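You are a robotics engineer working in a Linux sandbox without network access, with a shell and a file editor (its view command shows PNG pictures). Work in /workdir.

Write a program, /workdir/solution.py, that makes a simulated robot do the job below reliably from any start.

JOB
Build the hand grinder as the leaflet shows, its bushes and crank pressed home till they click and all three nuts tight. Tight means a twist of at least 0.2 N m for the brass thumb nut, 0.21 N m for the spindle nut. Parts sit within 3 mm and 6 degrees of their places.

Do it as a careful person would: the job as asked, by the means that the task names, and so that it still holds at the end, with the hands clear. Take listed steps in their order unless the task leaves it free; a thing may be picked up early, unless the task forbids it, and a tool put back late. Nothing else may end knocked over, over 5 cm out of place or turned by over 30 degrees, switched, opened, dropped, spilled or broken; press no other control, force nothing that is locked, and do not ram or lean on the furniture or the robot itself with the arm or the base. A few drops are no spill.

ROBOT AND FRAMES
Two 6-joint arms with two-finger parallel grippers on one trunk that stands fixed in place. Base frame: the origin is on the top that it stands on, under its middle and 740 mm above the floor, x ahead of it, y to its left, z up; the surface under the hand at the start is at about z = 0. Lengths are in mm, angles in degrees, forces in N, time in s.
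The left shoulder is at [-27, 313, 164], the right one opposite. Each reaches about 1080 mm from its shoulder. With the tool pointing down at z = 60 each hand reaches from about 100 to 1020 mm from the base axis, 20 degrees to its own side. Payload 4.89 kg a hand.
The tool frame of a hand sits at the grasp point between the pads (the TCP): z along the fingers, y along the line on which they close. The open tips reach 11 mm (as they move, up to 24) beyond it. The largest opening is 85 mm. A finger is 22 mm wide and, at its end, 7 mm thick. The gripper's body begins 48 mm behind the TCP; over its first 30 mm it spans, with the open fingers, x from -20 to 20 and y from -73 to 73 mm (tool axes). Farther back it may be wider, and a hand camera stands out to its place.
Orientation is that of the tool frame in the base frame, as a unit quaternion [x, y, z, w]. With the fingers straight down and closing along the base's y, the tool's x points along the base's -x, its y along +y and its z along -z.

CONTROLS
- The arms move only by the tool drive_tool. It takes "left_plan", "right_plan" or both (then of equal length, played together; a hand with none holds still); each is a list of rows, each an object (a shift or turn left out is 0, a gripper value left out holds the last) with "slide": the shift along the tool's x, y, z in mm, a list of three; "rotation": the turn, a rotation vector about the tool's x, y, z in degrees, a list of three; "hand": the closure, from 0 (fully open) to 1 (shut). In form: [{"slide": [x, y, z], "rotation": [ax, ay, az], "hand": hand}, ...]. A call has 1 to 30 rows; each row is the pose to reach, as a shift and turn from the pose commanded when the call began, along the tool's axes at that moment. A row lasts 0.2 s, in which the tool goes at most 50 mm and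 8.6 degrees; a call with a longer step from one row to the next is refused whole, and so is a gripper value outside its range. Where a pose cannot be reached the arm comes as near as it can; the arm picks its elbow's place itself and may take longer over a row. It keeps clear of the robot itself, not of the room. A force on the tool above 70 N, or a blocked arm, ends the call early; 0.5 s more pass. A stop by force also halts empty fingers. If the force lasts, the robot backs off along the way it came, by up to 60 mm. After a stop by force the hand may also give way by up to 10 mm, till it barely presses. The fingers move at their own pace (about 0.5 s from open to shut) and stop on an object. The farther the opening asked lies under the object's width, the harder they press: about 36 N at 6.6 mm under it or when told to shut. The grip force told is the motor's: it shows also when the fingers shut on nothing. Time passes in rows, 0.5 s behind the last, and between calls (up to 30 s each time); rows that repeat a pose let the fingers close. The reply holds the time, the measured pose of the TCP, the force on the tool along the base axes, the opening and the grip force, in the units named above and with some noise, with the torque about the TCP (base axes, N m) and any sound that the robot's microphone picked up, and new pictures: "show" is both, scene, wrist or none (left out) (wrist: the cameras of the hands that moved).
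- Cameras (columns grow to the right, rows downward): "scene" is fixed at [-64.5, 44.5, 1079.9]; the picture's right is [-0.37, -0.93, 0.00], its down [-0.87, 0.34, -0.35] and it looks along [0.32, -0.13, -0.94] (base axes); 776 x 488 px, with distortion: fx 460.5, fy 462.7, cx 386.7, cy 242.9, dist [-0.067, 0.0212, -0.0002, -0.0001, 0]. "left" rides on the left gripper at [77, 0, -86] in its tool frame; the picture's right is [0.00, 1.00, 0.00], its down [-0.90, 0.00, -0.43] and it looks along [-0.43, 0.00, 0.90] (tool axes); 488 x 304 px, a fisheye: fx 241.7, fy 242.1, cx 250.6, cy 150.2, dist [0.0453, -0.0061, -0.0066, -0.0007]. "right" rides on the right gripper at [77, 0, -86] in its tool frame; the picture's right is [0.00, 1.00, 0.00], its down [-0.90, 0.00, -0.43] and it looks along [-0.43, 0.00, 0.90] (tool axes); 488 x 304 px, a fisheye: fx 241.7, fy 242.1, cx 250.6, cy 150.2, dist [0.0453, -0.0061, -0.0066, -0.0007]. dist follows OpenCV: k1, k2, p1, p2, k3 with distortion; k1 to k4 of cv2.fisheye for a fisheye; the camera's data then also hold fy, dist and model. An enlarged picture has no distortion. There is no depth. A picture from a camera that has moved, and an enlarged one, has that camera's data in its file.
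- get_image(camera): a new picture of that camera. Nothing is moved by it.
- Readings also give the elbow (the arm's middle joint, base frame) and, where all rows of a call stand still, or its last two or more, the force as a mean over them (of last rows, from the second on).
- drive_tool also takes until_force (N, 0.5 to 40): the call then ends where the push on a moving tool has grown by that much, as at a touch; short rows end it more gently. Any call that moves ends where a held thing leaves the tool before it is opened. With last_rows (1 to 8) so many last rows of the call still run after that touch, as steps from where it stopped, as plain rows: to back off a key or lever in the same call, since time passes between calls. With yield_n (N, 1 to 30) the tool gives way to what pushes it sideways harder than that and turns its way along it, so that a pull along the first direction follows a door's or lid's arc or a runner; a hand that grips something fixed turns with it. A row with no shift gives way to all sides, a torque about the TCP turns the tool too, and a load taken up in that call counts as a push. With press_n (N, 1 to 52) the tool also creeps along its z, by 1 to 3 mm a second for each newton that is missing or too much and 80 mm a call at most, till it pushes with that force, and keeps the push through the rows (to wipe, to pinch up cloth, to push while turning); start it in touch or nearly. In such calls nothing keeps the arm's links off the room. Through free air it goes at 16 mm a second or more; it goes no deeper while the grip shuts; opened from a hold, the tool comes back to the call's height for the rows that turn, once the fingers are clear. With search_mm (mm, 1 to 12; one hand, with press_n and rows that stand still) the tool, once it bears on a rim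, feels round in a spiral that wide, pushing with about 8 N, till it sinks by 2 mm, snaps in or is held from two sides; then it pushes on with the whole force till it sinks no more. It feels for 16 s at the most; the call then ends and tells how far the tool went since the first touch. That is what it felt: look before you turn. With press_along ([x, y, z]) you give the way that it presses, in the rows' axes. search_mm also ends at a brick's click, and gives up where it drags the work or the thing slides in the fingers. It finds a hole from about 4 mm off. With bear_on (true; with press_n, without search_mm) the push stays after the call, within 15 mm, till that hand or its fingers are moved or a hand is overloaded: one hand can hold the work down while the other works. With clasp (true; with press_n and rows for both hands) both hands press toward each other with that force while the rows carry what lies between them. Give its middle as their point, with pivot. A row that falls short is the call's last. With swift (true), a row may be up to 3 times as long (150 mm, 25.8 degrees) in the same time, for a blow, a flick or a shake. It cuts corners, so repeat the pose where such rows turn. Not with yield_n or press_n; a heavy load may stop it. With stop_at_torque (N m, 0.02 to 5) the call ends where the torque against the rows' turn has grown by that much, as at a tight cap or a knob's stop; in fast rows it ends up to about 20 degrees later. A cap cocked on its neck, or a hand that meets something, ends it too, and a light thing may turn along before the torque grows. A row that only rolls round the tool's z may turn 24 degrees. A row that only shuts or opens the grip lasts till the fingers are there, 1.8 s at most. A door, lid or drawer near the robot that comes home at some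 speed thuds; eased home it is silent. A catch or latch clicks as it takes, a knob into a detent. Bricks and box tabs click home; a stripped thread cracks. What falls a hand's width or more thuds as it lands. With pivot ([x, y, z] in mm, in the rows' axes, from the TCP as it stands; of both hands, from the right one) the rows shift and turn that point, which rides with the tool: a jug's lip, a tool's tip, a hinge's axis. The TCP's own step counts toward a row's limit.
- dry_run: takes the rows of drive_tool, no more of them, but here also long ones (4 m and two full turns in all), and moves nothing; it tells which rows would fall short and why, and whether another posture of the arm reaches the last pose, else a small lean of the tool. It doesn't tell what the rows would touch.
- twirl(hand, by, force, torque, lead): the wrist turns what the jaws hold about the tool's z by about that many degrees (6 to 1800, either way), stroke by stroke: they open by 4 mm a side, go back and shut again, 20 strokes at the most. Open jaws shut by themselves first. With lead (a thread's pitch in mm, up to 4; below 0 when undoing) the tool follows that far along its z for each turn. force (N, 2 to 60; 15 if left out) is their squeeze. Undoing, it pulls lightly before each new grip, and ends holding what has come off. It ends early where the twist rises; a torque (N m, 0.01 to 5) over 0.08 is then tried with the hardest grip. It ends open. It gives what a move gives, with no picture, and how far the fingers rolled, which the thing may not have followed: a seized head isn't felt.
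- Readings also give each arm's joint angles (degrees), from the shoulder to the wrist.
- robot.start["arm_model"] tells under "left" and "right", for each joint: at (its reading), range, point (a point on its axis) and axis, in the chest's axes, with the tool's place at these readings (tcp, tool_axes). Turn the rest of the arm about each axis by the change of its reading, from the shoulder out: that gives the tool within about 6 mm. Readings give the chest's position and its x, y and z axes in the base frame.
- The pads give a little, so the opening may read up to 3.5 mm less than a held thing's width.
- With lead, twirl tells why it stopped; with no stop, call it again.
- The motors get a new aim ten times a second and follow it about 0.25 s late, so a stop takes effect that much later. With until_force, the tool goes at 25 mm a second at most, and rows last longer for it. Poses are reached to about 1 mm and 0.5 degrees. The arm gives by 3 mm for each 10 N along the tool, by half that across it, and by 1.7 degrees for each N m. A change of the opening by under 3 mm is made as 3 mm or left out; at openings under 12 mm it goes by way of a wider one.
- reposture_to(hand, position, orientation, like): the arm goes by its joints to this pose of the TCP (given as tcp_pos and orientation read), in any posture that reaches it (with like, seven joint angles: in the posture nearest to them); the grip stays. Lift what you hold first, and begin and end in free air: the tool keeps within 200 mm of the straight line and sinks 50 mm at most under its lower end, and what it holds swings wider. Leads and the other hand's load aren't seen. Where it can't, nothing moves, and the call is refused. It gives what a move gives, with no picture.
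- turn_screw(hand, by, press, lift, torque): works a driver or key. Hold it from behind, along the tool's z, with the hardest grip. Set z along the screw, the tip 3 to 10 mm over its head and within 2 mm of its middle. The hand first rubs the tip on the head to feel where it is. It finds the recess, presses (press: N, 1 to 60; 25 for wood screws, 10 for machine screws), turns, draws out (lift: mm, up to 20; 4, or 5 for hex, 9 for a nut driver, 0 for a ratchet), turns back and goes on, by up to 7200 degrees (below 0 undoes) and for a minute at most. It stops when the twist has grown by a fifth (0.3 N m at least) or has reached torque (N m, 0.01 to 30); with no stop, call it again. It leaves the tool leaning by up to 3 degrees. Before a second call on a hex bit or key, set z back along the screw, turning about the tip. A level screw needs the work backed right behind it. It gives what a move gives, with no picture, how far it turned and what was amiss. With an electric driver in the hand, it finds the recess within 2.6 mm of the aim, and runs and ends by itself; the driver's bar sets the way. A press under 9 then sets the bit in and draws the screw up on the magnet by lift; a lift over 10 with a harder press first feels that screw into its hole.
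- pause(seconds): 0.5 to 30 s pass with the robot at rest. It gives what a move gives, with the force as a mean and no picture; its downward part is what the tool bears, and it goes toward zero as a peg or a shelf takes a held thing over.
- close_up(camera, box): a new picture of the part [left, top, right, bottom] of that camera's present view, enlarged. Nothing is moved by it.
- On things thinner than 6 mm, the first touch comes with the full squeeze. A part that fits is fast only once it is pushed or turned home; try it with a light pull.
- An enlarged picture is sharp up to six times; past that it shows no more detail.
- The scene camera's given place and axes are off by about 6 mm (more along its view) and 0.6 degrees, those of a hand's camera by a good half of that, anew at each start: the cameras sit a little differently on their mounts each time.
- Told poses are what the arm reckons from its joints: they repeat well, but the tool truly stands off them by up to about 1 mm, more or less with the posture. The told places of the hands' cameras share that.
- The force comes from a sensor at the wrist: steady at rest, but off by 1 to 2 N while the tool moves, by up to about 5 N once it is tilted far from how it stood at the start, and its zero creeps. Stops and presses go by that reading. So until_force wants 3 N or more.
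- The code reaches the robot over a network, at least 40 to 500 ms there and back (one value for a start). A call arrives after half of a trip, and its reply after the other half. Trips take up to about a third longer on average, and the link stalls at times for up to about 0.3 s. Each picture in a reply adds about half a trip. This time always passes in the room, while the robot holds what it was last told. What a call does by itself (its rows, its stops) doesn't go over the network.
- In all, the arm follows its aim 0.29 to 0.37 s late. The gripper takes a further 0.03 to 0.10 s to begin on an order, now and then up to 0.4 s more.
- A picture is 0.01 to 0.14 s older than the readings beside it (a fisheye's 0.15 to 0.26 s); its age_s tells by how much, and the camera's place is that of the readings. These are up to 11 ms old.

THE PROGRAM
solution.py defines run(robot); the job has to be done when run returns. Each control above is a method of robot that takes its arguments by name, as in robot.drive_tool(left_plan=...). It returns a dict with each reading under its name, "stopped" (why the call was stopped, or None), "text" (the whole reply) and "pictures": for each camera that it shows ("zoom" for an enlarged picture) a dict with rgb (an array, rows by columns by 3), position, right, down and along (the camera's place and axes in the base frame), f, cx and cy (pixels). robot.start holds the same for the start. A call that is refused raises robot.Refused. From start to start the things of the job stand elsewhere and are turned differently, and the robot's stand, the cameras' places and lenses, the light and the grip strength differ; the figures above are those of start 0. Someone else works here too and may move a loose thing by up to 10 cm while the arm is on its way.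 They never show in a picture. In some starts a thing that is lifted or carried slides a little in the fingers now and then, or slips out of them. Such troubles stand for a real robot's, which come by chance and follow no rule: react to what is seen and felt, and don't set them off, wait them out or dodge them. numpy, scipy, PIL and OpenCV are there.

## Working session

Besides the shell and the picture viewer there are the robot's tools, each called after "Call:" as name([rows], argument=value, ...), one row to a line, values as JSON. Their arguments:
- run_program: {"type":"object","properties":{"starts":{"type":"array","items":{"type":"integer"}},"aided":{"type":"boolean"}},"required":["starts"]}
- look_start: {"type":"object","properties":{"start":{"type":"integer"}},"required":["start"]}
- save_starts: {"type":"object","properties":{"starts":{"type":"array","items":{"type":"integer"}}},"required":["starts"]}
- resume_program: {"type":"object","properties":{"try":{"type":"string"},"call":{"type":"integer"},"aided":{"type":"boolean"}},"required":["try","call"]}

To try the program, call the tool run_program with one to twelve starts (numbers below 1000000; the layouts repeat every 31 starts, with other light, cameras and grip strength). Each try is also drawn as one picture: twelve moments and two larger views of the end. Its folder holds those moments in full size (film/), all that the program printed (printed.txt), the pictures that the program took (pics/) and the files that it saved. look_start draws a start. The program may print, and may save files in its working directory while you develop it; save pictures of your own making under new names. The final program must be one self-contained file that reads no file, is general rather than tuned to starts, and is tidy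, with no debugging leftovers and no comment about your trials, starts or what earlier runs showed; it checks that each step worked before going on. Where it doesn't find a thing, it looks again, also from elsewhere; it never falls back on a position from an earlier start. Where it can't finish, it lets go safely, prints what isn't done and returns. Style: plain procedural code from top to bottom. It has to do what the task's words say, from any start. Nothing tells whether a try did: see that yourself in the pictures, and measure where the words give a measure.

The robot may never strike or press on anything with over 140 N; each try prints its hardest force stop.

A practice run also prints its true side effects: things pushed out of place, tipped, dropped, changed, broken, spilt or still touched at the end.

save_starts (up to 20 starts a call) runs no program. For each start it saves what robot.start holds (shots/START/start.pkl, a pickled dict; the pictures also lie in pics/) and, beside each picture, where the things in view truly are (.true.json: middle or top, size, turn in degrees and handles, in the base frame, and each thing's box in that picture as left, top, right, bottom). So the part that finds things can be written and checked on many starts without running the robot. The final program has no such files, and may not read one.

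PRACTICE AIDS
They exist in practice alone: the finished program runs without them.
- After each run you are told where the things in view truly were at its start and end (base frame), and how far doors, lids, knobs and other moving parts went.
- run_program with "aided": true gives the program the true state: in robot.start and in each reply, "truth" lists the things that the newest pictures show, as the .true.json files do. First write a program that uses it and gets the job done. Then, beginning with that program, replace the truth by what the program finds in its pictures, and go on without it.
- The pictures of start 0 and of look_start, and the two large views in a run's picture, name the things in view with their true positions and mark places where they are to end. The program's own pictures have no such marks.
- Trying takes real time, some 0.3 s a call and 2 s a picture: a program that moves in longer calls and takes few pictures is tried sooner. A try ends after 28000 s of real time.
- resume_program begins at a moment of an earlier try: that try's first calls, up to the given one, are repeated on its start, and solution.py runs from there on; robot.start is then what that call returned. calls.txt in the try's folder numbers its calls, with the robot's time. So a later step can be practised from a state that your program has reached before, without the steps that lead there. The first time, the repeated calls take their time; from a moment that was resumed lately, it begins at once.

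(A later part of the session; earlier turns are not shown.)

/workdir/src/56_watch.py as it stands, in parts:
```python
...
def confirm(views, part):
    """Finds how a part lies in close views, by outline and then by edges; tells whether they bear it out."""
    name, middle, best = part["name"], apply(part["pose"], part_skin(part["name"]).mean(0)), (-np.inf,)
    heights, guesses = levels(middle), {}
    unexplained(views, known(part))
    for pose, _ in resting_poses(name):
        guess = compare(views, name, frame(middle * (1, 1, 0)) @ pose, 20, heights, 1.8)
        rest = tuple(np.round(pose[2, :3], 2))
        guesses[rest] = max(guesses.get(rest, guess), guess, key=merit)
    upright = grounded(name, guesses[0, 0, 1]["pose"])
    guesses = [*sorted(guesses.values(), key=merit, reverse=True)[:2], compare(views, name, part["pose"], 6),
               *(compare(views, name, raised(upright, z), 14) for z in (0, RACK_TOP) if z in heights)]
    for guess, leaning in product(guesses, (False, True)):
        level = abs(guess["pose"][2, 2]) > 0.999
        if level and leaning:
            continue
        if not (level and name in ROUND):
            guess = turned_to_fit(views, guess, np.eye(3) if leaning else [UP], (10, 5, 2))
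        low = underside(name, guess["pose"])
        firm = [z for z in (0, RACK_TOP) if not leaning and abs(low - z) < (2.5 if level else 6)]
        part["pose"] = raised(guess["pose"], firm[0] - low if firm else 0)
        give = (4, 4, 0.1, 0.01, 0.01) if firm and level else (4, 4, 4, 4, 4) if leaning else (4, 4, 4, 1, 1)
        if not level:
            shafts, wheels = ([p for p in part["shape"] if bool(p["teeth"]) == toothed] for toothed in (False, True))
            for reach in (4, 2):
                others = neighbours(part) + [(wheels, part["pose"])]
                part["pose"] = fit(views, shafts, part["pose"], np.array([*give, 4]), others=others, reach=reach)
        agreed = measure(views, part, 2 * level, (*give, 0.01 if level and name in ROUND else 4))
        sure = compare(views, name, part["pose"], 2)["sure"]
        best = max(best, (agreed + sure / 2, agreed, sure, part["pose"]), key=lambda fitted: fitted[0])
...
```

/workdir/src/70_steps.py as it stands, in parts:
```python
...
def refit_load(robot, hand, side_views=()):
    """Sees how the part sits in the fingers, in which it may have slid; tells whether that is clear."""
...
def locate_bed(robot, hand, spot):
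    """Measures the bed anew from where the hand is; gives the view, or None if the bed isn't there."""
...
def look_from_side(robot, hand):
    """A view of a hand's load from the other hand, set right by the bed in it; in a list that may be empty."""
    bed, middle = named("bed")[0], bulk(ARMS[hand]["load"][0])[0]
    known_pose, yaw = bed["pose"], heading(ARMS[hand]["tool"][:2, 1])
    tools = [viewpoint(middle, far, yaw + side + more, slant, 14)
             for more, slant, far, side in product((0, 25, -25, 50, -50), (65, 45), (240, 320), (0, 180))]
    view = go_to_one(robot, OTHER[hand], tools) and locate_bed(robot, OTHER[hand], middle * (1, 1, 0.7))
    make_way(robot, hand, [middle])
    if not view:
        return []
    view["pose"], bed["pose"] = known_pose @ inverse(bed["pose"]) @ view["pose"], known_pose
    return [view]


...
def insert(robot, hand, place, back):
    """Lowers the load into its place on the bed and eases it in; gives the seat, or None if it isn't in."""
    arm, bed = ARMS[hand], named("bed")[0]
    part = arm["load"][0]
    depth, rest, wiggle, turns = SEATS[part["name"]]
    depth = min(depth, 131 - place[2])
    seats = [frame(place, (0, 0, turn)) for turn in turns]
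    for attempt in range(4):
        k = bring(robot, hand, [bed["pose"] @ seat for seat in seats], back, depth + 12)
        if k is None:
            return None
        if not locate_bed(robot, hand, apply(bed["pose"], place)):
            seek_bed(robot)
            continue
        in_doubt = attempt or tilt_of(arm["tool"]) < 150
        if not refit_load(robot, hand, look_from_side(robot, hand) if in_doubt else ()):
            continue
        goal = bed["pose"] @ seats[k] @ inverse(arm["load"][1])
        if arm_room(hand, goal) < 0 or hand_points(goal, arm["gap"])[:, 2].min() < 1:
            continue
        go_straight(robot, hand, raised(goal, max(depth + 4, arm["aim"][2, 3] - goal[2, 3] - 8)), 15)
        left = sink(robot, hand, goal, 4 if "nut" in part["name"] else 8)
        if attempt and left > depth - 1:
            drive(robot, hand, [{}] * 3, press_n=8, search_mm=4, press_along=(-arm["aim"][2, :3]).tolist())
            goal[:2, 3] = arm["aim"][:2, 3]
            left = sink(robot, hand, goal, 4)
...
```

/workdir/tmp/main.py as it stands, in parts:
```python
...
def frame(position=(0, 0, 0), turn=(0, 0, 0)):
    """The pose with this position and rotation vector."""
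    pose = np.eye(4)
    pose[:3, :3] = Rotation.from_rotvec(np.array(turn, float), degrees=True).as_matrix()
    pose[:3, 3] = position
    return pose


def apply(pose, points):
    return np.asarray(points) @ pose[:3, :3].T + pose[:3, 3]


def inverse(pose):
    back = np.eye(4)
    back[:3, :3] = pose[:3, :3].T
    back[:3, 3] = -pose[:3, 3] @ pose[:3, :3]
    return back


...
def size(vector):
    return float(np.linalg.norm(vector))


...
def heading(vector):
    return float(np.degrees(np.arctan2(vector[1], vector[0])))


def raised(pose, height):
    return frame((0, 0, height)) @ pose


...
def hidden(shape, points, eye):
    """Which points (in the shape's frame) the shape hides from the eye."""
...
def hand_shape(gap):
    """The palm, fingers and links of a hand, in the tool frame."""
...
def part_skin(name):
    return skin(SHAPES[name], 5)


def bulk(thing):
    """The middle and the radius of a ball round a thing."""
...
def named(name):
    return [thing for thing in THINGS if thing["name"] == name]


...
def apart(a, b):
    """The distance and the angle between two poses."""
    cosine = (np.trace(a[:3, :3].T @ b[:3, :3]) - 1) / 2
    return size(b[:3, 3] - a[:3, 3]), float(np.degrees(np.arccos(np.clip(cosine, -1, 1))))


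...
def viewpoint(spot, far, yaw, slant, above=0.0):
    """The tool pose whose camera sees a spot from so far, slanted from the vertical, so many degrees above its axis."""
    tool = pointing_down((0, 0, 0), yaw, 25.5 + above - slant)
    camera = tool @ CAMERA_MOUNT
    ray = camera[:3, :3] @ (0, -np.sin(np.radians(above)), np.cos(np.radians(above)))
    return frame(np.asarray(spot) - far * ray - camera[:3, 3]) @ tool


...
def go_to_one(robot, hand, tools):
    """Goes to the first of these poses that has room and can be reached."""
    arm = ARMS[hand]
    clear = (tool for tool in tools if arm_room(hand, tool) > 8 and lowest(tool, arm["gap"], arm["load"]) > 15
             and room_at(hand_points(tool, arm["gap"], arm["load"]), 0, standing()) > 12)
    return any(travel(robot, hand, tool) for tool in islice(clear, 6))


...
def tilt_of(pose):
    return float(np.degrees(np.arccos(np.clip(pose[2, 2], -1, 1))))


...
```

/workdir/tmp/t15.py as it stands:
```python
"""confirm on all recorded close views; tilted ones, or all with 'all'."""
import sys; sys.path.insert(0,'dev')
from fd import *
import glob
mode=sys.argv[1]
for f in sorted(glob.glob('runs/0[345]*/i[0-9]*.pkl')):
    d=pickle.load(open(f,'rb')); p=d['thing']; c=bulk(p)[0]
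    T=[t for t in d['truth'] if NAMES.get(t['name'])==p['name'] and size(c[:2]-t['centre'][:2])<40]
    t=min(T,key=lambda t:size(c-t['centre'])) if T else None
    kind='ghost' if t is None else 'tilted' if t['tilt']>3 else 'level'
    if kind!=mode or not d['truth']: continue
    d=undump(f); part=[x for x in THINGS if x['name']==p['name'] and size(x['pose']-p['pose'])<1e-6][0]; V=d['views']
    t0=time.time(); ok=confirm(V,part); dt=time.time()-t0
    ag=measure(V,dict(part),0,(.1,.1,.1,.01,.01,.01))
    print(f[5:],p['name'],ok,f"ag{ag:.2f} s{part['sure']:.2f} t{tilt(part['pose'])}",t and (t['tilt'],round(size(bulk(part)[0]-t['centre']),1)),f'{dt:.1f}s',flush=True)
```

```bash
cd /workdir; python tmp/t15.py tilted 2>&1 | tail -40; cat dev/lg.py | head -70
```

```text
033_start1/i171.pkl bush True ag0.70 s0.96 t75 (75, 1.3) 0.6s
034_start12/i245.pkl double gear True ag0.60 s0.92 t31 (32, 1.3) 1.4s
034_start4/i1041.pkl thumb nut True ag0.75 s0.61 t0 (180, 2.9) 0.2s
034_start4/i1123.pkl thumb nut True ag0.84 s0.70 t1 (180, 2.6) 0.4s
034_start4/i1208.pkl thumb nut True ag0.80 s0.69 t1 (180, 3.3) 0.4s
034_start4/i1289.pkl thumb nut True ag0.76 s0.64 t0 (180, 3.0) 0.2s
034_start4/i1372.pkl thumb nut True ag0.81 s0.71 t1 (180, 3.1) 0.4s
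034_start4/i1455.pkl thumb nut True ag0.83 s0.72 t1 (180, 3.1) 0.4s
034_start4/i289.pkl pillar True ag0.85 s0.90 t91 (90, 0.4) 0.2s
034_start4/i615.pkl thumb nut True ag0.60 s0.96 t180 (180, 0.9) 0.2s
034_start4/i702.pkl thumb nut True ag0.75 s0.61 t0 (180, 3.0) 0.4s
034_start4/i784.pkl thumb nut True ag0.83 s0.71 t1 (180, 3.1) 0.2s
034_start4/i869.pkl thumb nut True ag0.83 s0.73 t1 (180, 2.6) 0.4s
034_start4/i959.pkl thumb nut True ag0.82 s0.79 t0 (180, 3.0) 0.2s
038_start0/i262.pkl double gear True ag0.64 s0.82 t33 (33, 0.3) 1.5s
038_start5/i215.pkl pinion True ag0.66 s0.84 t98 (98, 1.8) 1.0s
038_start5/i255.pkl double gear True ag0.76 s0.90 t32 (32, 1.7) 0.4s
038_start5/i348.pkl drive gear True ag0.82 s0.78 t46 (46, 1.0) 0.8s
038_start7/i336.pkl drive gear True ag0.80 s0.78 t46 (46, 0.9) 0.8s
041_start11/i208.pkl bush True ag0.78 s0.83 t180 (180, 0.7) 0.1s
041_start11/i223.pkl bush True ag0.78 s0.84 t180 (180, 0.4) 0.1s
041_start11/i238.pkl bush True ag0.77 s0.87 t180 (180, 0.6) 0.1s
041_start11/i253.pkl bush True ag0.78 s0.88 t180 (180, 0.5) 0.1s
041_start11/i268.pkl bush True ag0.78 s0.87 t180 (180, 0.5) 0.1s
041_start11/i283.pkl bush True ag0.78 s0.86 t180 (180, 0.6) 0.1s
041_start11/i298.pkl bush True ag0.78 s0.86 t180 (180, 0.5) 0.1s
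041_start11/i313.pkl bush True ag0.78 s0.88 t180 (180, 0.5) 0.1s
041_start11/i328.pkl bush True ag0.78 s0.87 t180 (180, 0.6) 0.1s
041_start11/i343.pkl bush True ag0.78 s0.87 t180 (180, 0.4) 0.1s
041_start11/i358.pkl bush True ag0.79 s0.87 t180 (180, 0.5) 0.1s
041_start13/i283.pkl pinion True ag0.58 s0.81 t98 (98, 1.1) 1.1s
041_start13/i349.pkl pinion True ag0.54 s0.76 t99 (99, 0.8) 1.2s
041_start13/i380.pkl double gear True ag0.65 s0.89 t31 (32, 0.7) 1.4s
041_start13/i542.pkl double gear True ag0.55 s0.90 t32 (32, 0.2) 1.4s
041_start13/i656.pkl double gear True ag0.67 s0.89 t31 (32, 1.3) 1.5s
041_start5/i331.pkl pinion True ag0.69 s0.82 t99 (98, 2.3) 1.0s
042_start13/i281.pkl pinion True ag0.61 s0.79 t98 (98, 0.9) 1.0s
042_start13/i337.pkl double gear True ag0.67 s0.89 t31 (32, 0.8) 1.4s
042_start6/i256.pkl double gear False ag0.34 s0.85 t30 (33, 3.9) 1.1s
042_start6/i370.pkl double gear True ag0.76 s0.86 t32 (33, 1.1) 1.2s
"""One line per step, and the unusual lines of a log."""
import sys,re
for r in sys.argv[1:]:
    print('==',r); cur=''
    for l in open(f'/workdir/runs/{r}/log.txt'):
        l=l.rstrip(); m=re.match(r'\[(\d+) (\d+)s\]\s*(.*)',l)
        if not m: print(l[:160]); continue
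        n,t,b=m.groups(); f=re.search(r'!(\d+) travels',b); ex=f'!{f[1]} ' if f else ''
        if b.startswith('mount('):
            if cur: print(cur)
            cur=f"#{n} {t}s {b[6:b.index('[')]}: "
        elif b.startswith('measure'): cur+=re.search(r'-> 0?(\S+)',b)[1]+' '
        elif b.startswith('confirm'):
            x=re.search(r'-> (\w+) ([a-z ]+)\((\S+) t(\S+) y\S+\)s(\S+)',b); cur+=f"C{x[1][0]}{x[5][1:]}"+(f"/t{x[4]}" if float(x[4])>1 else '')+' '
            if x[1]=='False': cur+=f"<{x[2]} {x[3]} #{n}> "
        elif b.startswith(('plan_move','plan_relay')):
            x=re.search(r'-> plan\[(\w)\w+ (c\d+) w(\S+) b\d+ pitch(\d+)',b); cur+=(f"{x[1].upper()}{x[2]}"+(f"p{x[4]}" if x[4]!='0' else '') if x else 'NOPLAN')+('(relay) ' if 'relay' in b[:12] else ' ')
        elif b.startswith('take('): cur+='' if '-> True' in b else f'TAKEFAIL#{n} '
        elif b.startswith('refit_load'):
            x=re.search(r'-> (\w+) moved \[(.*?)\] turned \[(.*?)\]',b); mv=max(abs(float(v)) for v in x[2].split()); tn=max(abs(float(v)) for v in x[3].split())
            cur+=f"{'rf' if x[1]=='True' else 'REFITFAIL'}{mv:.0f}/{tn:.0f} "
        elif b.startswith('look_from_side'): cur+='SIDE ' if '1views' in b else 'NOSIDE '
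        elif b.startswith('sink'): cur+='s'+re.search(r'-> (\S+)',b)[1][:-1]+' '
        elif b.startswith('height_over'): cur+='h'+re.search(r'-> (\S+)',b)[1]+' '
        elif b.startswith('drive_tool'):
            if 'heard' in b: cur+=re.search(r"heard: ([^']*)",b)[1]+' '
            elif 'leant' in b: cur+=f'LEANT#{n} '
            elif 'stop_at_torque' in b or 'stroke' in b: cur+='W'+re.search(r'T=\[.*?, .*?, (.*?)\]',b)[1]+' '
            elif 'press_n' in b: cur+='w '
            elif 'stopped' in b and 'until_force' not in b: cur+=f"STOP#{n}({b[b.rindex('['):][:90]}) "
        elif b.startswith('twirl_down'): pass
        elif b.startswith('twirl'): cur+='T'+('!' if 'torque asked' in b else '')+(' CRACK' if 'crack' in b else '')+' '
        elif b.startswith(('DROP','REFUSED','recover ->','seek_bed(','set_down(','restock(','bring(','survey ->','shift_bed(','clear_shoulders(','look_at_feet ->')) or 'RAISED' in b or b.startswith(('insert -> None','press_home -> False','tighten -> False','hold_stone(','wrench(','sits(')):
            cur+=f"[#{n} {'survey' if b.startswith('survey') else b[:10]+b[b.index('->'):][:8] if b.startswith(('hold_stone','wrench')) else b[:110]}] "
        elif b.startswith('calibrate') and 'False' in b: cur+='CALFAIL '
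        elif b.startswith('DRY'): cur+='dry '
        cur+=ex
    print(cur)
```

```bash
cd /workdir; python - <<'E'
import re
p='src/56_watch.py'; s=open(p).read()
s=s.replace('''    name, middle, best = part["name"], apply(part["pose"], part_skin(part["name"]).mean(0)), (-np.inf,)
''','''    name, middle, best = part["name"], apply(part["pose"], part_skin(part["name"]).mean(0)), (-np.inf, 0)
''')
s=s.replace('''    for guess, leaning in product(guesses, (False, True)):
        level = abs(guess["pose"][2, 2]) > 0.999
        if level and leaning:
            continue
''','''    for turn, guess, leaning in product((0, 6, -6), guesses, (False, True)):
        level = abs(guess["pose"][2, 2]) > 0.999
        if level and leaning or turn and (level or best[1] > 0.55):
            continue
''')
s=s.replace('''        part["pose"] = raised(guess["pose"], firm[0] - low if firm else 0)
''','''        part["pose"] = frame(middle, turn * UP) @ frame(-middle) @ raised(guess["pose"], firm[0] - low if firm else 0)
''')
open(p,'w').write(s)
E
python tmp/t15.py tilted 2>&1 | grep -v "bush\|thumb"; python tmp/t15.py ghost
```

```text
034_start12/i245.pkl double gear True ag0.60 s0.92 t31 (32, 1.3) 1.4s
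034_start4/i289.pkl pillar True ag0.85 s0.90 t91 (90, 0.4) 0.2s
038_start0/i262.pkl double gear True ag0.64 s0.82 t33 (33, 0.3) 1.6s
038_start5/i215.pkl pinion True ag0.66 s0.84 t98 (98, 1.8) 1.0s
038_start5/i255.pkl double gear True ag0.76 s0.90 t32 (32, 1.7) 0.4s
038_start5/i348.pkl drive gear True ag0.82 s0.78 t46 (46, 1.0) 0.8s
038_start7/i336.pkl drive gear True ag0.80 s0.78 t46 (46, 0.9) 0.8s
041_start13/i283.pkl pinion True ag0.58 s0.81 t98 (98, 1.1) 1.0s
041_start13/i349.pkl pinion True ag0.54 s0.76 t99 (99, 0.8) 1.1s
041_start13/i380.pkl double gear True ag0.65 s0.89 t31 (32, 0.7) 1.5s
041_start13/i542.pkl double gear True ag0.55 s0.90 t32 (32, 0.2) 1.4s
041_start13/i656.pkl double gear True ag0.67 s0.89 t31 (32, 1.3) 1.4s
041_start5/i331.pkl pinion True ag0.69 s0.82 t99 (98, 2.3) 0.9s
042_start13/i281.pkl pinion True ag0.61 s0.79 t98 (98, 0.9) 1.0s
042_start13/i337.pkl double gear True ag0.67 s0.89 t31 (32, 0.8) 1.5s
042_start6/i256.pkl double gear True ag0.74 s0.86 t32 (33, 0.8) 1.3s
042_start6/i370.pkl double gear True ag0.76 s0.86 t32 (33, 1.1) 1.1s
033_start12/i603.pkl crank True ag0.73 s0.66 t0 None 0.9s
033_start12/i639.pkl crank True ag0.70 s0.60 t0 None 1.0s
033_start12/i681.pkl crank True ag0.68 s0.55 t0 None 1.1s
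033_start12/i720.pkl crank True ag0.71 s0.53 t0 None 0.9s
033_start12/i764.pkl crank False ag0.39 s0.53 t1 None 1.6s
033_start12/i784.pkl crank False ag0.37 s0.17 t90 None 4.1s
033_start12/i886.pkl crank False ag0.35 s0.17 t93 None 4.1s
034_start12/i1081.pkl spindle nut False ag0.42 s0.49 t90 None 0.8s
034_start12/i604.pkl crank True ag0.72 s0.67 t0 None 0.8s
034_start12/i636.pkl spindle nut True ag0.90 s0.94 t0 None 0.1s
034_start12/i743.pkl spindle nut True ag0.83 s0.10 t1 None 0.6s
034_start12/i872.pkl spindle nut True ag0.47 s0.35 t87 None 1.5s
034_start12/i987.pkl spindle nut False ag0.32 s-0.62 t87 None 0.9s
034_start3/i623.pkl crank True ag0.63 s0.72 t0 None 1.1s
034_start3/i656.pkl spindle nut True ag0.84 s0.94 t0 None 0.1s
034_start3/i762.pkl spindle nut True ag0.83 s0.22 t1 None 0.5s
034_start3/i889.pkl spindle nut False ag0.20 s0.57 t93 None 1.6s
034_start4/i317.pkl pillar False ag0.41 s0.62 t88 None 0.8s
034_start8/i655.pkl crank True ag0.70 s0.70 t0 None 1.1s
034_start8/i689.pkl spindle nut True ag0.81 s0.90 t0 None 0.1s
034_start8/i797.pkl spindle nut False ag0.65 s0.25 t0 None 0.5s
038_start0/i617.pkl spindle nut True ag0.90 s0.95 t0 None 0.1s
038_start0/i737.pkl crank True ag0.73 s0.70 t0 None 0.8s
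038_start0/i762.pkl crank True ag0.73 s0.69 t22 None 0.9s
038_start19/i593.pkl spindle nut True ag0.89 s0.96 t0 None 0.1s
038_start19/i710.pkl crank True ag0.72 s0.69 t0 None 0.8s
038_start2/i228.pkl spindle nut True ag0.45 s0.58 t89 None 1.4s
038_start5/i243.pkl double gear False ag0.21 s0.17 t109 None 3.1s
038_start7/i578.pkl spindle nut True ag0.86 s0.91 t0 None 0.1s
038_start7/i738.pkl crank True ag0.71 s0.74 t0 None 0.7s
041_start13/i334.pkl pinion False ag0.31 s0.15 t104 None 1.7s
041_start13/i386.pkl tool rest False ag0.43 s0.53 t180 None 1.7s
041_start13/i399.pkl double gear False ag0.28 s0.46 t125 None 3.9s
041_start13/i496.pkl double gear False ag0.24 s0.50 t125 None 4.3s
041_start13/i514.pkl double gear False ag0.23 s0.40 t30 None 3.4s
041_start13/i533.pkl double gear False ag0.27 s0.44 t125 None 4.0s
041_start13/i668.pkl double gear False ag0.28 s0.46 t127 None 4.3s
041_start17/i691.pkl spindle nut True ag0.86 s0.97 t0 None 0.1s
041_start17/i816.pkl crank True ag0.64 s0.63 t0 None 1.1s
041_start5/i814.pkl crank True ag0.74 s0.74 t0 None 0.8s
042_start1/i722.pkl crank True ag0.54 s0.59 t0 None 1.0s
042_start11/i623.pkl spindle nut True ag0.89 s0.95 t0 None 0.1s
042_start11/i726.pkl crank True ag0.65 s0.63 t0 None 1.0s
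042_start13/i865.pkl crank True ag0.68 s0.69 t0 None 0.8s
042_start18/i759.pkl crank True ag0.72 s0.66 t0 None 1.0s
042_start2/i665.pkl crank True ag0.57 s0.67 t0 None 1.1s
042_start3/i601.pkl spindle nut True ag0.83 s0.95 t0 None 0.1s
042_start3/i714.pkl crank True ag0.65 s0.71 t0 None 1.1s
042_start4/i649.pkl spindle nut True ag0.89 s0.94 t0 None 0.1s
042_start4/i809.pkl crank True ag0.67 s0.74 t0 None 0.8s
042_start6/i262.pkl double gear False ag0.37 s0.81 t25 None 3.3s
042_start6/i270.pkl double gear False ag0.27 s0.40 t32 None 3.2s
042_start6/i721.pkl spindle nut True ag0.88 s0.92 t0 None 0.1s
042_start6/i839.pkl crank True ag0.67 s0.64 t0 None 1.1s
```

```bash
cd /workdir; python - <<'E'
p='src/70_steps.py'; s=open(p).read()
s=s.replace('''    bed, middle = named("bed")[0], bulk(ARMS[hand]["load"][0])[0]
    known_pose, yaw = bed["pose"], heading(ARMS[hand]["tool"][:2, 1])
    tools = [viewpoint(middle, far, yaw + side + more, slant, 14)
             for more, slant, far, side in product((0, 25, -25, 50, -50), (65, 45), (240, 320), (0, 180))]
    view = go_to_one(robot, OTHER[hand], tools) and locate_bed(robot, OTHER[hand], middle * (1, 1, 0.7))
''','''    arm, bed = ARMS[hand], named("bed")[0]
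    part, known_pose = arm["load"][0], bed["pose"]
    middle, points = bulk(part)[0], apply(arm["load"][1], part_skin(part["name"])[::3])

    def worth(tool):
        eye = (inverse(arm["tool"]) @ tool @ CAMERA_MOUNT)[:3, 3]
        shown = ~hidden(hand_shape(arm["gap"]) + WRIST_SHAPE, points, eye)
        return shown.mean() ** 2 * size(np.cross(eye, CAMERA_MOUNT[:3, 3])) / size(eye) ** 1.5

    tools = [viewpoint(middle, far, yaw, slant, 14) for far, yaw, slant in product((240, 320), range(0, 360, 20), (65, 45))]
    view = (go_to_one(robot, OTHER[hand], sorted(tools, key=worth, reverse=True))
            and locate_bed(robot, OTHER[hand], middle * (1, 1, 0.7)))
''')
s=s.replace('''        in_doubt = attempt or tilt_of(arm["tool"]) < 150
        if not refit_load(robot, hand, look_from_side(robot, hand) if in_doubt else ()):
            continue
''','''        held = arm["load"][1]
        if attempt or tilt_of(arm["tool"]) < 150 or not refit_load(robot, hand) or max(apart(held, arm["load"][1])) > 5:
            arm["load"], part["pose"] = (part, held), arm["tool"] @ held
            if not refit_load(robot, hand, look_from_side(robot, hand)):
                continue
''')
open(p,'w').write(s)
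E
grep -h "refit_load" runs/04[012]*/log.txt | python -c "
import sys,re
for l in sys.stdin:
    x=re.search(r'-> (\w+) moved \[(.*?)\] turned \[(.*?)\]',l)
    mv=max(abs(float(v)) for v in x[2].split()); tn=max(abs(float(v)) for v in x[3].split())
    if mv>2.5 or tn>3 or x[1]!='True': print(l[:250].rstrip())
"
```

```text
[309 589s]   refit_load(right) -> True moved [ 8.3 -0.7 18.9] turned [-0.  11.8  0.4] gap 8.2 (219.8,-227.4,53.0 t11.9 y-145) true[234.0, -215.0, 106.0] tilt4 yaw-113.0 z[50.0, 163.0]
[407 843s]   refit_load(left) -> True moved [-1.3  0.1  2.6] turned [ 0.   1.2 -0. ] gap 17.6 (263.1,144.0,106.3 t1.0 y22) true[263.0, 145.0, 137.0] tilt0 yaw-50.0 z[109.0, 165.0]
[288 523s]   refit_load(right []) -> True moved [-1.2  0.1  2.7] turned [ 0.2  1.1 -0. ] gap 18.1 (252.1,-88.7,106.9 t1.1 y49) true[252.0, -89.0, 137.0] tilt0 yaw-41.0 z[109.0, 165.0]
[374 684s]   refit_load(right []) -> True moved [0.2 0.4 3.4] turned [-0.   0.1  0.1] gap 31.8 (164.6,-119.0,139.5 t0.2 y-161) true[165.0, -119.0, 145.0] tilt0 yaw-162.0 z[139.0, 150.0]
[353 635s]   refit_load(right []) -> True moved [-1.5 -0.2  4.2] turned [ 0.3  1.5 -0.1] gap 17.7 (202.4,3.2,105.1 t1.8 y49) true[202.0, 2.0, 136.0] tilt1 yaw-41.0 z[108.0, 164.0]
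[383 692s]   refit_load(right []) -> True moved [-1.7  0.5  2.6] turned [-0.2  1.3  0. ] gap 17.7 (189.7,186.5,106.7 t1.5 y49) true[190.0, 186.0, 137.0] tilt0 yaw-39.0 z[109.0, 165.0]
[713 1790s]   refit_load(right []) -> True moved [-0.6 -0.1  5.8] turned [ 0.   0.4 -0.2] gap 39.9 (153.4,44.4,67.6 t0.4 y-86) true[153.0, 45.0, 112.0] tilt0 yaw-86.0 z[70.0, 154.0]
[701 1608s]   refit_load(right []) -> True moved [-0.4  0.   5.6] turned [ 0.   0.5 -0.1] gap 39.9 (336.9,-0.3,68.8 t0.5 y-111) true[336.0, 0.0, 113.0] tilt1 yaw-111.0 z[71.0, 155.0]
[728 1659s]   refit_load(right []) -> True moved [ 11.4   1.2 -17.1] turned [ -0.2 -10.4  -1. ] gap 18.3 (252.2,-77.0,141.4 t10.6 y-109)
[743 1674s]   refit_load(right 1views) -> True moved [-7.4  1.4 26. ] turned [ 0.2 10.6 -2.5] gap 18.9 (263.1,-71.3,98.0 t11.3 y-107)
[335 528s]   refit_load(right []) -> True moved [-1.4  0.   4. ] turned [-0.3  1.4  0.1] gap 17.6 (215.9,44.7,106.1 t1.5 y63) true[216.0, 44.0, 137.0] tilt1 yaw-26.0 z[109.0, 165.0]
```

Call:
run_program(starts=[8,9,10,12,14,15,16,0], aided=true)

```text
start 8: the program ran to its end; ended at 2352 s after 1031 calls; force stops 0; side effects: none; picture: runs/043_start8/film.png
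truly, at the start (base frame, mm): grinder bed middle [257.0, -15.0, 49.0], turned -13.0 degrees; drive gear middle [539.0, 340.0, 46.0], turned -54.0 degrees; double gear middle [291.0, 293.0, 34.0], turned 83.0 degrees; pinion spindle middle [308.0, 191.0, 56.0], turned 35.0 degrees; spacer pillar middle [378.0, -168.0, 50.0], turned -92.0 degrees; spacer pillar middle [375.0, -223.0, 50.0], turned -92.0 degrees; bridge bar middle [442.0, 44.0, 5.0], turned -82.0 degrees; steel flange middle [132.0, 154.0, 4.0], turned 174.0 degrees; small grindstone middle [268.0, -399.0, 8.0], turned 34.0 degrees; steel flange middle [494.0, -321.0, 4.0], turned -144.0 degrees; tool rest middle [128.0, -125.0, 42.0], turned 179.0 degrees; bronze bush middle [152.0, 97.0, 11.0], turned 18.0 degrees; bronze bush middle [162.0, 274.0, 11.0], turned -35.0 degrees; bronze bush middle [315.0, 425.0, 11.0], turned -24.0 degrees; brass thumb nut middle [227.0, 93.0, 7.0], turned -117.0 degrees; brass thumb nut middle [72.0, -162.0, 7.0], turned 72.0 degrees
truly, at the end (base frame, mm): grinder bed middle [257.0, -14.0, 49.0], turned -13.0 degrees; drive gear middle [214.0, 5.0, 66.0], turned -96.0 degrees; double gear middle [259.0, -5.0, 54.0], turned 102.0 degrees; pinion spindle middle [304.0, -16.0, 76.0], turned -49.0 degrees; spacer pillar middle [169.0, 16.0, 43.0], turned 59.0 degrees; spacer pillar middle [348.0, -26.0, 43.0], turned -60.0 degrees; bridge bar middle [259.0, -5.0, 76.0], turned -13.0 degrees; small grindstone middle [303.0, -16.0, 99.0], turned -19.0 degrees; steel flange middle [303.0, -17.0, 111.0], turned 177.0 degrees; tool rest middle [293.0, -59.0, 57.0], turned 167.0 degrees; bronze bush middle [214.0, 5.0, 27.0], turned -77.0 degrees; brass thumb nut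 middle [348.0, -27.0, 88.0], turned -98.0 degrees; brass thumb nut middle [169.0, 15.0, 88.0], turned 59.0 degrees; spindle nut middle [304.0, -16.0, 122.0], turned 37.0 degrees; hand crank middle [195.0, 10.0, 126.0], turned -15.0 degrees; gear block middle [400.0, 320.0, 12.0], turned -90.0 degrees
DROP bush(151.4,97.3,23.7 t0.1 y0)s0.91
DROP pillar(229.9,-91.8,26.4 t0.2 y20)s0.76
DROP flange(131.6,155.2,24.4 t0.0 y0)s0.74
todo 0 robot 2352s real 2332s cpu 320s pics 198

start 9: the program ran to its end; ended at 2107 s after 852 calls; force stops 0; side effects: none; picture: runs/043_start9/film.png
truly, at the start (base frame, mm): grinder bed middle [282.0, -39.0, 49.0], turned -96.0 degrees; drive gear middle [151.0, 198.0, 46.0], turned -94.0 degrees; double gear middle [289.0, 392.0, 34.0], turned 170.0 degrees; pinion spindle middle [365.0, 461.0, 56.0], turned -93.0 degrees; spacer pillar middle [430.0, -170.0, 50.0], turned -91.0 degrees; spacer pillar middle [429.0, -225.0, 50.0], turned -91.0 degrees; bridge bar middle [393.0, 28.0, 5.0], turned 85.0 degrees; steel flange middle [251.0, -370.0, 4.0], turned 158.0 degrees; small grindstone middle [293.0, -474.0, 8.0], turned -140.0 degrees; steel flange middle [224.0, -232.0, 4.0], turned 84.0 degrees; tool rest middle [259.0, -301.0, 42.0], turned 177.0 degrees; bronze bush middle [258.0, 280.0, 11.0], turned -51.0 degrees; bronze bush middle [253.0, 213.0, 11.0], turned -40.0 degrees; bronze bush middle [284.0, 151.0, 11.0], turned -94.0 degrees; brass thumb nut middle [175.0, 70.0, 7.0], turned -73.0 degrees; brass thumb nut middle [622.0, -272.0, 7.0], turned 114.0 degrees
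truly, at the end (base frame, mm): grinder bed middle [279.0, -38.0, 49.0], turned -98.0 degrees; drive gear middle [294.0, 6.0, 66.0], turned 156.0 degrees; double gear middle [288.0, -40.0, 54.0], turned 150.0 degrees; pinion spindle middle [282.0, -85.0, 76.0], turned -101.0 degrees; spacer pillar middle [276.0, -131.0, 43.0], turned -63.0 degrees; spacer pillar middle [301.0, 52.0, 43.0], turned -54.0 degrees; bridge bar middle [288.0, -40.0, 76.0], turned 83.0 degrees; steel flange middle [282.0, -85.0, 111.0], turned 75.0 degrees; small grindstone middle [282.0, -85.0, 99.0], turned 68.0 degrees; tool rest middle [239.0, -79.0, 57.0], turned 83.0 degrees; brass thumb nut middle [276.0, -131.0, 88.0], turned -101.0 degrees; brass thumb nut middle [300.0, 52.0, 88.0], turned 120.0 degrees; spindle nut middle [282.0, -85.0, 122.0], turned 10.0 degrees; hand crank middle [297.0, 25.0, 126.0], turned -99.0 degrees; peg block middle [428.0, -270.0, 18.0], turned -91.0 degrees
DROP bush(257.8,279.3,23.7 t0.1 y0)s0.75
DROP tool rest(199.4,-212.5,21.9 t0.2 y39)s0.87
todo 0 robot 2107s real 2097s cpu 273s pics 166

start 10: the program ran to its end; ended at 1899 s after 734 calls; force stops 0; side effects: none; picture: runs/043_start10/film.png
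truly, at the start (base frame, mm): grinder bed middle [251.0, -68.0, 49.0], turned -88.0 degrees; drive gear middle [431.0, 332.0, 46.0], turned 179.0 degrees; double gear middle [123.0, 241.0, 34.0], turned 94.0 degrees; pinion spindle middle [258.0, 97.0, 56.0], turned 87.0 degrees; spacer pillar middle [364.0, -219.0, 50.0], turned -93.0 degrees; spacer pillar middle [361.0, -273.0, 50.0], turned -93.0 degrees; bridge bar middle [352.0, -69.0, 5.0], turned -88.0 degrees; steel flange middle [426.0, -62.0, 4.0], turned 163.0 degrees; small grindstone middle [283.0, -492.0, 8.0], turned -87.0 degrees; steel flange middle [155.0, -146.0, 4.0], turned -127.0 degrees; tool rest middle [226.0, -222.0, 42.0], turned -143.0 degrees; bronze bush middle [79.0, -46.0, 11.0], turned 133.0 degrees; bronze bush middle [136.0, 129.0, 11.0], turned -93.0 degrees; bronze bush middle [211.0, 78.0, 11.0], turned -176.0 degrees; brass thumb nut middle [441.0, -294.0, 7.0], turned 6.0 degrees; brass thumb nut middle [77.0, -203.0, 7.0], turned -55.0 degrees
truly, at the end (base frame, mm): grinder bed middle [251.0, -68.0, 49.0], turned -88.0 degrees; drive gear middle [258.0, -22.0, 66.0], turned -53.0 degrees; double gear middle [260.0, -68.0, 54.0], turned 42.0 degrees; pinion spindle middle [261.0, -114.0, 76.0], turned 124.0 degrees; spacer pillar middle [263.0, -160.0, 43.0], turned -77.0 degrees; bridge bar middle [260.0, -68.0, 76.0], turned -88.0 degrees; steel flange middle [261.0, -114.0, 111.0], turned -145.0 degrees; small grindstone middle [261.0, -114.0, 99.0], turned 23.0 degrees; tool rest middle [217.0, -116.0, 57.0], turned -88.0 degrees; brass thumb nut middle [256.0, 24.0, 88.0], turned 23.0 degrees; brass thumb nut middle [263.0, -160.0, 88.0], turned -68.0 degrees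; spindle nut middle [261.0, -114.0, 122.0], turned -152.0 degrees; hand crank middle [258.0, -3.0, 126.0], turned -90.0 degrees; gear block middle [350.0, 220.0, 12.0], turned -90.0 degrees; peg block middle [359.0, -318.0, 18.0], turned -93.0 degrees; tape measure middle [600.0, -520.0, 33.0], turned -110.0 degrees
todo 0 robot 1898s real 1967s cpu 256s pics 139

start 12: the program ran to its end; ended at 1646 s after 724 calls; force stops 0; side effects: none; picture: runs/043_start12/film.png
truly, at the start (base frame, mm): grinder bed middle [290.0, 29.0, 49.0], turned 91.0 degrees; drive gear middle [356.0, 532.0, 46.0], turned 150.0 degrees; double gear middle [555.0, 402.0, 34.0], turned 173.0 degrees; pinion spindle middle [309.0, 234.0, 56.0], turned -105.0 degrees; spacer pillar middle [423.0, -126.0, 50.0], turned -89.0 degrees; spacer pillar middle [424.0, -181.0, 50.0], turned -89.0 degrees; bridge bar middle [398.0, 37.0, 5.0], turned -94.0 degrees; steel flange middle [170.0, -84.0, 4.0], turned -139.0 degrees; small grindstone middle [49.0, -163.0, 8.0], turned 101.0 degrees; steel flange middle [238.0, -270.0, 4.0], turned 58.0 degrees; tool rest middle [593.0, -326.0, 42.0], turned -47.0 degrees; bronze bush middle [231.0, 412.0, 11.0], turned 52.0 degrees; bronze bush middle [78.0, 249.0, 11.0], turned -88.0 degrees; bronze bush middle [148.0, 135.0, 11.0], turned -137.0 degrees; brass thumb nut middle [484.0, 47.0, 7.0], turned -20.0 degrees; brass thumb nut middle [141.0, 82.0, 7.0], turned 151.0 degrees
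truly, at the end (base frame, mm): grinder bed middle [289.0, 30.0, 49.0], turned 91.0 degrees; drive gear middle [281.0, -16.0, 66.0], turned -24.0 degrees; double gear middle [280.0, 30.0, 54.0], turned -157.0 degrees; pinion spindle middle [279.0, 76.0, 76.0], turned -14.0 degrees; spacer pillar middle [279.0, 122.0, 43.0], turned -108.0 degrees; spacer pillar middle [282.0, -62.0, 43.0], turned -58.0 degrees; bridge bar middle [280.0, 30.0, 76.0], turned -89.0 degrees; small grindstone middle [279.0, 76.0, 99.0], turned -91.0 degrees; steel flange middle [279.0, 76.0, 111.0], turned -119.0 degrees; tool rest middle [324.0, 77.0, 57.0], turned -89.0 degrees; bronze bush middle [279.0, 76.0, 27.0], turned -90.0 degrees; brass thumb nut middle [282.0, -62.0, 88.0], turned -77.0 degrees; brass thumb nut middle [279.0, 122.0, 88.0], turned 139.0 degrees; spindle nut middle [279.0, 76.0, 122.0], turned -144.0 degrees; hand crank middle [281.0, -36.0, 126.0], turned 90.0 degrees; gear block middle [400.0, 320.0, 12.0], turned -90.0 degrees
todo 0 robot 1646s real 1771s cpu 245s pics 145

start 14: the program ran to its end; ended at 1848 s after 776 calls; force stops 0; side effects: none; picture: runs/043_start14/film.png
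truly, at the start (base frame, mm): grinder bed middle [311.0, 24.0, 49.0], turned -90.0 degrees; drive gear middle [524.0, 393.0, 46.0], turned 121.0 degrees; double gear middle [249.0, 395.0, 34.0], turned -79.0 degrees; pinion spindle middle [309.0, 552.0, 56.0], turned -34.0 degrees; spacer pillar middle [413.0, -127.0, 50.0], turned -85.0 degrees; spacer pillar middle [418.0, -182.0, 50.0], turned -85.0 degrees; bridge bar middle [415.0, 65.0, 5.0], turned -92.0 degrees; steel flange middle [173.0, 0.0, 4.0], turned -162.0 degrees; small grindstone middle [251.0, -254.0, 8.0], turned -9.0 degrees; steel flange middle [520.0, -234.0, 4.0], turned 148.0 degrees; tool rest middle [172.0, -137.0, 42.0], turned 112.0 degrees; bronze bush middle [210.0, 136.0, 11.0], turned 119.0 degrees; brass thumb nut middle [469.0, -13.0, 7.0], turned 22.0 degrees; brass thumb nut middle [521.0, -326.0, 7.0], turned -124.0 degrees; hand crank middle [429.0, -316.0, 50.0], turned 95.0 degrees; leaflet middle [633.0, 44.0, 133.0], turned -89.0 degrees
truly, at the end (base frame, mm): grinder bed middle [311.0, 32.0, 49.0], turned -89.0 degrees; drive gear middle [319.0, 78.0, 66.0], turned -156.0 degrees; double gear middle [320.0, 32.0, 54.0], turned 67.0 degrees; pinion spindle middle [320.0, -14.0, 76.0], turned -91.0 degrees; spacer pillar middle [321.0, -60.0, 43.0], turned -129.0 degrees; spacer pillar middle [319.0, 124.0, 43.0], turned -40.0 degrees; bridge bar middle [320.0, 32.0, 76.0], turned -89.0 degrees; small grindstone middle [320.0, -14.0, 99.0], turned 65.0 degrees; steel flange middle [320.0, -14.0, 111.0], turned -128.0 degrees; tool rest middle [276.0, -15.0, 57.0], turned 91.0 degrees; brass thumb nut middle [321.0, -60.0, 88.0], turned -6.0 degrees; brass thumb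 nut middle [319.0, 124.0, 88.0], turned -89.0 degrees; spindle nut middle [320.0, -14.0, 122.0], turned 19.0 degrees; hand crank middle [319.0, 97.0, 126.0], turned -90.0 degrees; gear block middle [400.0, 320.0, 12.0], turned -90.0 degrees; peg block middle [421.0, -227.0, 18.0], turned -85.0 degrees
todo 0 robot 1848s real 1924s cpu 247s pics 144

start 15: the program ran to its end; ended at 1844 s after 753 calls; force stops 0; side effects: none; picture: runs/043_start15/film.png
truly, at the start (base frame, mm): grinder bed middle [292.0, 139.0, 49.0], turned -87.0 degrees; drive gear middle [427.0, 567.0, 46.0], turned 169.0 degrees; double gear middle [304.0, 583.0, 34.0], turned -80.0 degrees; pinion spindle middle [184.0, 188.0, 56.0], turned 113.0 degrees; spacer pillar middle [441.0, -60.0, 50.0], turned -92.0 degrees; spacer pillar middle [439.0, -115.0, 50.0], turned -92.0 degrees; bridge bar middle [428.0, 92.0, 5.0], turned 117.0 degrees; steel flange middle [279.0, 339.0, 4.0], turned -101.0 degrees; small grindstone middle [182.0, 50.0, 8.0], turned -110.0 degrees; steel flange middle [24.0, 78.0, 4.0], turned 8.0 degrees; tool rest middle [303.0, -256.0, 42.0], turned 126.0 degrees; bronze bush middle [153.0, 287.0, 11.0], turned -94.0 degrees; bronze bush middle [446.0, 264.0, 11.0], turned 59.0 degrees; bronze bush middle [199.0, 361.0, 11.0], turned -77.0 degrees; brass thumb nut middle [150.0, 133.0, 7.0], turned 126.0 degrees; brass thumb nut middle [365.0, -296.0, 7.0], turned 15.0 degrees
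truly, at the end (base frame, mm): grinder bed middle [291.0, 139.0, 49.0], turned -86.0 degrees; drive gear middle [297.0, 186.0, 66.0], turned 22.0 degrees; double gear middle [300.0, 140.0, 54.0], turned -176.0 degrees; pinion spindle middle [303.0, 94.0, 76.0], turned -15.0 degrees; bridge bar middle [300.0, 140.0, 76.0], turned 93.0 degrees; small grindstone middle [303.0, 93.0, 99.0], turned 104.0 degrees; steel flange middle [303.0, 94.0, 111.0], turned -3.0 degrees; tool rest middle [259.0, 91.0, 57.0], turned -86.0 degrees; brass thumb nut middle [306.0, 48.0, 88.0], turned 118.0 degrees; brass thumb nut middle [294.0, 232.0, 88.0], turned -24.0 degrees; spindle nut middle [303.0, 94.0, 122.0], turned 84.0 degrees; hand crank middle [296.0, 205.0, 126.0], turned -87.0 degrees; battery cell middle [435.0, -615.0, 26.0], turned 90.0 degrees; battery cell middle [375.0, -615.0, 26.0], turned 90.0 degrees; battery cell middle [435.0, -670.0, 26.0], turned 90.0 degrees; battery cell middle [375.0, -670.0, 26.0], turned 90.0 degrees
todo 0 robot 1844s real 1982s cpu 265s pics 138

start 16: the program ran to its end; ended at 759 s after 484 calls; force stops 1, the hardest at 74 N; side effects: none; picture: runs/043_start16/film.png
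truly, at the start (base frame, mm): grinder bed middle [299.0, 35.0, 49.0], turned -102.0 degrees; drive gear middle [378.0, 495.0, 46.0], turned 83.0 degrees; double gear middle [575.0, 410.0, 34.0], turned -117.0 degrees; pinion spindle middle [337.0, 275.0, 56.0], turned -88.0 degrees; spacer pillar middle [447.0, -173.0, 50.0], turned -91.0 degrees; spacer pillar middle [446.0, -228.0, 50.0], turned -91.0 degrees; bridge bar middle [424.0, 74.0, 5.0], turned 98.0 degrees; steel flange middle [182.0, -183.0, 4.0], turned -49.0 degrees; small grindstone middle [272.0, -315.0, 8.0], turned -142.0 degrees; steel flange middle [171.0, 134.0, 4.0], turned -91.0 degrees; tool rest middle [300.0, -218.0, 42.0], turned -32.0 degrees; bronze bush middle [247.0, 319.0, 11.0], turned -161.0 degrees; bronze bush middle [89.0, 101.0, 11.0], turned -117.0 degrees; bronze bush middle [152.0, 278.0, 11.0], turned 119.0 degrees; brass thumb nut middle [252.0, 244.0, 7.0], turned -34.0 degrees; spindle nut middle [254.0, -122.0, 8.0], turned -13.0 degrees
truly, at the end (base frame, mm): grinder bed middle [299.0, 35.0, 49.0], turned -102.0 degrees; drive gear middle [378.0, 495.0, 46.0], turned 83.0 degrees; double gear middle [308.0, 33.0, 54.0], turned -174.0 degrees; pinion spindle middle [299.0, -12.0, 76.0], turned -140.0 degrees; spacer pillar middle [447.0, -173.0, 50.0], turned -91.0 degrees; spacer pillar middle [446.0, -228.0, 50.0], turned -91.0 degrees; bridge bar middle [424.0, 74.0, 5.0], turned 98.0 degrees; steel flange middle [182.0, -183.0, 4.0], turned -49.0 degrees; small grindstone middle [272.0, -315.0, 8.0], turned -142.0 degrees; steel flange middle [171.0, 134.0, 4.0], turned -91.0 degrees; tool rest middle [300.0, -218.0, 42.0], turned -32.0 degrees; bronze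 bush middle [318.0, 79.0, 27.0], turned 157.0 degrees; brass thumb nut middle [252.0, 244.0, 7.0], turned -34.0 degrees; brass thumb nut middle [123.0, -313.0, 7.0], turned 175.0 degrees; spindle nut middle [254.0, -122.0, 8.0], turned -13.0 degrees; hand crank middle [444.0, -363.0, 50.0], turned 89.0 degrees
Stopped: no pillar is found. Not done: pillar, pillar, drive gear, bridge, thumb nut, thumb nut, flange, stone, flange, spindle nut, tool rest, crank.
todo 12 robot 759s real 729s cpu 151s pics 120

start 0: the program ran to its end; ended at 2067 s after 830 calls; force stops 0; side effects: none; picture: runs/043_start0/film.png
truly, at the start (base frame, mm): grinder bed middle [183.0, -56.0, 49.0], turned -39.0 degrees; drive gear middle [492.0, 325.0, 46.0], turned -107.0 degrees; double gear middle [424.0, 228.0, 31.0], turned 98.0 degrees; pinion spindle middle [138.0, 141.0, 56.0], turned -151.0 degrees; spacer pillar middle [369.0, -212.0, 50.0], turned -95.0 degrees; spacer pillar middle [364.0, -267.0, 50.0], turned -95.0 degrees; bridge bar middle [401.0, -52.0, 5.0], turned -83.0 degrees; steel flange middle [95.0, -240.0, 4.0], turned 23.0 degrees; small grindstone middle [201.0, -385.0, 8.0], turned 163.0 degrees; steel flange middle [166.0, -491.0, 4.0], turned 168.0 degrees; tool rest middle [573.0, -434.0, 42.0], turned -68.0 degrees; bronze bush middle [193.0, 125.0, 11.0], turned -21.0 degrees; bronze bush middle [232.0, 198.0, 11.0], turned 125.0 degrees; bronze bush middle [215.0, 286.0, 11.0], turned -158.0 degrees; brass thumb nut middle [250.0, -217.0, 7.0], turned -86.0 degrees; brass thumb nut middle [439.0, -410.0, 7.0], turned 80.0 degrees
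truly, at the end (base frame, mm): grinder bed middle [183.0, -56.0, 49.0], turned -38.0 degrees; drive gear middle [153.0, -21.0, 66.0], turned -102.0 degrees; double gear middle [189.0, -49.0, 54.0], turned 35.0 degrees; pinion spindle middle [225.0, -78.0, 76.0], turned 48.0 degrees; bridge bar middle [189.0, -49.0, 76.0], turned -38.0 degrees; small grindstone middle [225.0, -78.0, 99.0], turned -12.0 degrees; steel flange middle [225.0, -78.0, 111.0], turned 54.0 degrees; tool rest middle [198.0, -113.0, 57.0], turned -38.0 degrees; brass thumb nut middle [261.0, -106.0, 88.0], turned -104.0 degrees; brass thumb nut middle [117.0, 8.0, 88.0], turned 120.0 degrees; spindle nut middle [225.0, -78.0, 122.0], turned 27.0 degrees; hand crank middle [138.0, -9.0, 126.0], turned -38.0 degrees; battery cell middle [325.0, -815.0, 26.0], turned 90.0 degrees; battery cell middle [325.0, -870.0, 26.0], turned 90.0 degrees; gear block middle [350.0, 220.0, 12.0], turned -90.0 degrees; battery cell middle [385.0, -815.0, 26.0], turned 90.0 degrees
todo 0 robot 2067s real 2077s cpu 293s pics 160
```

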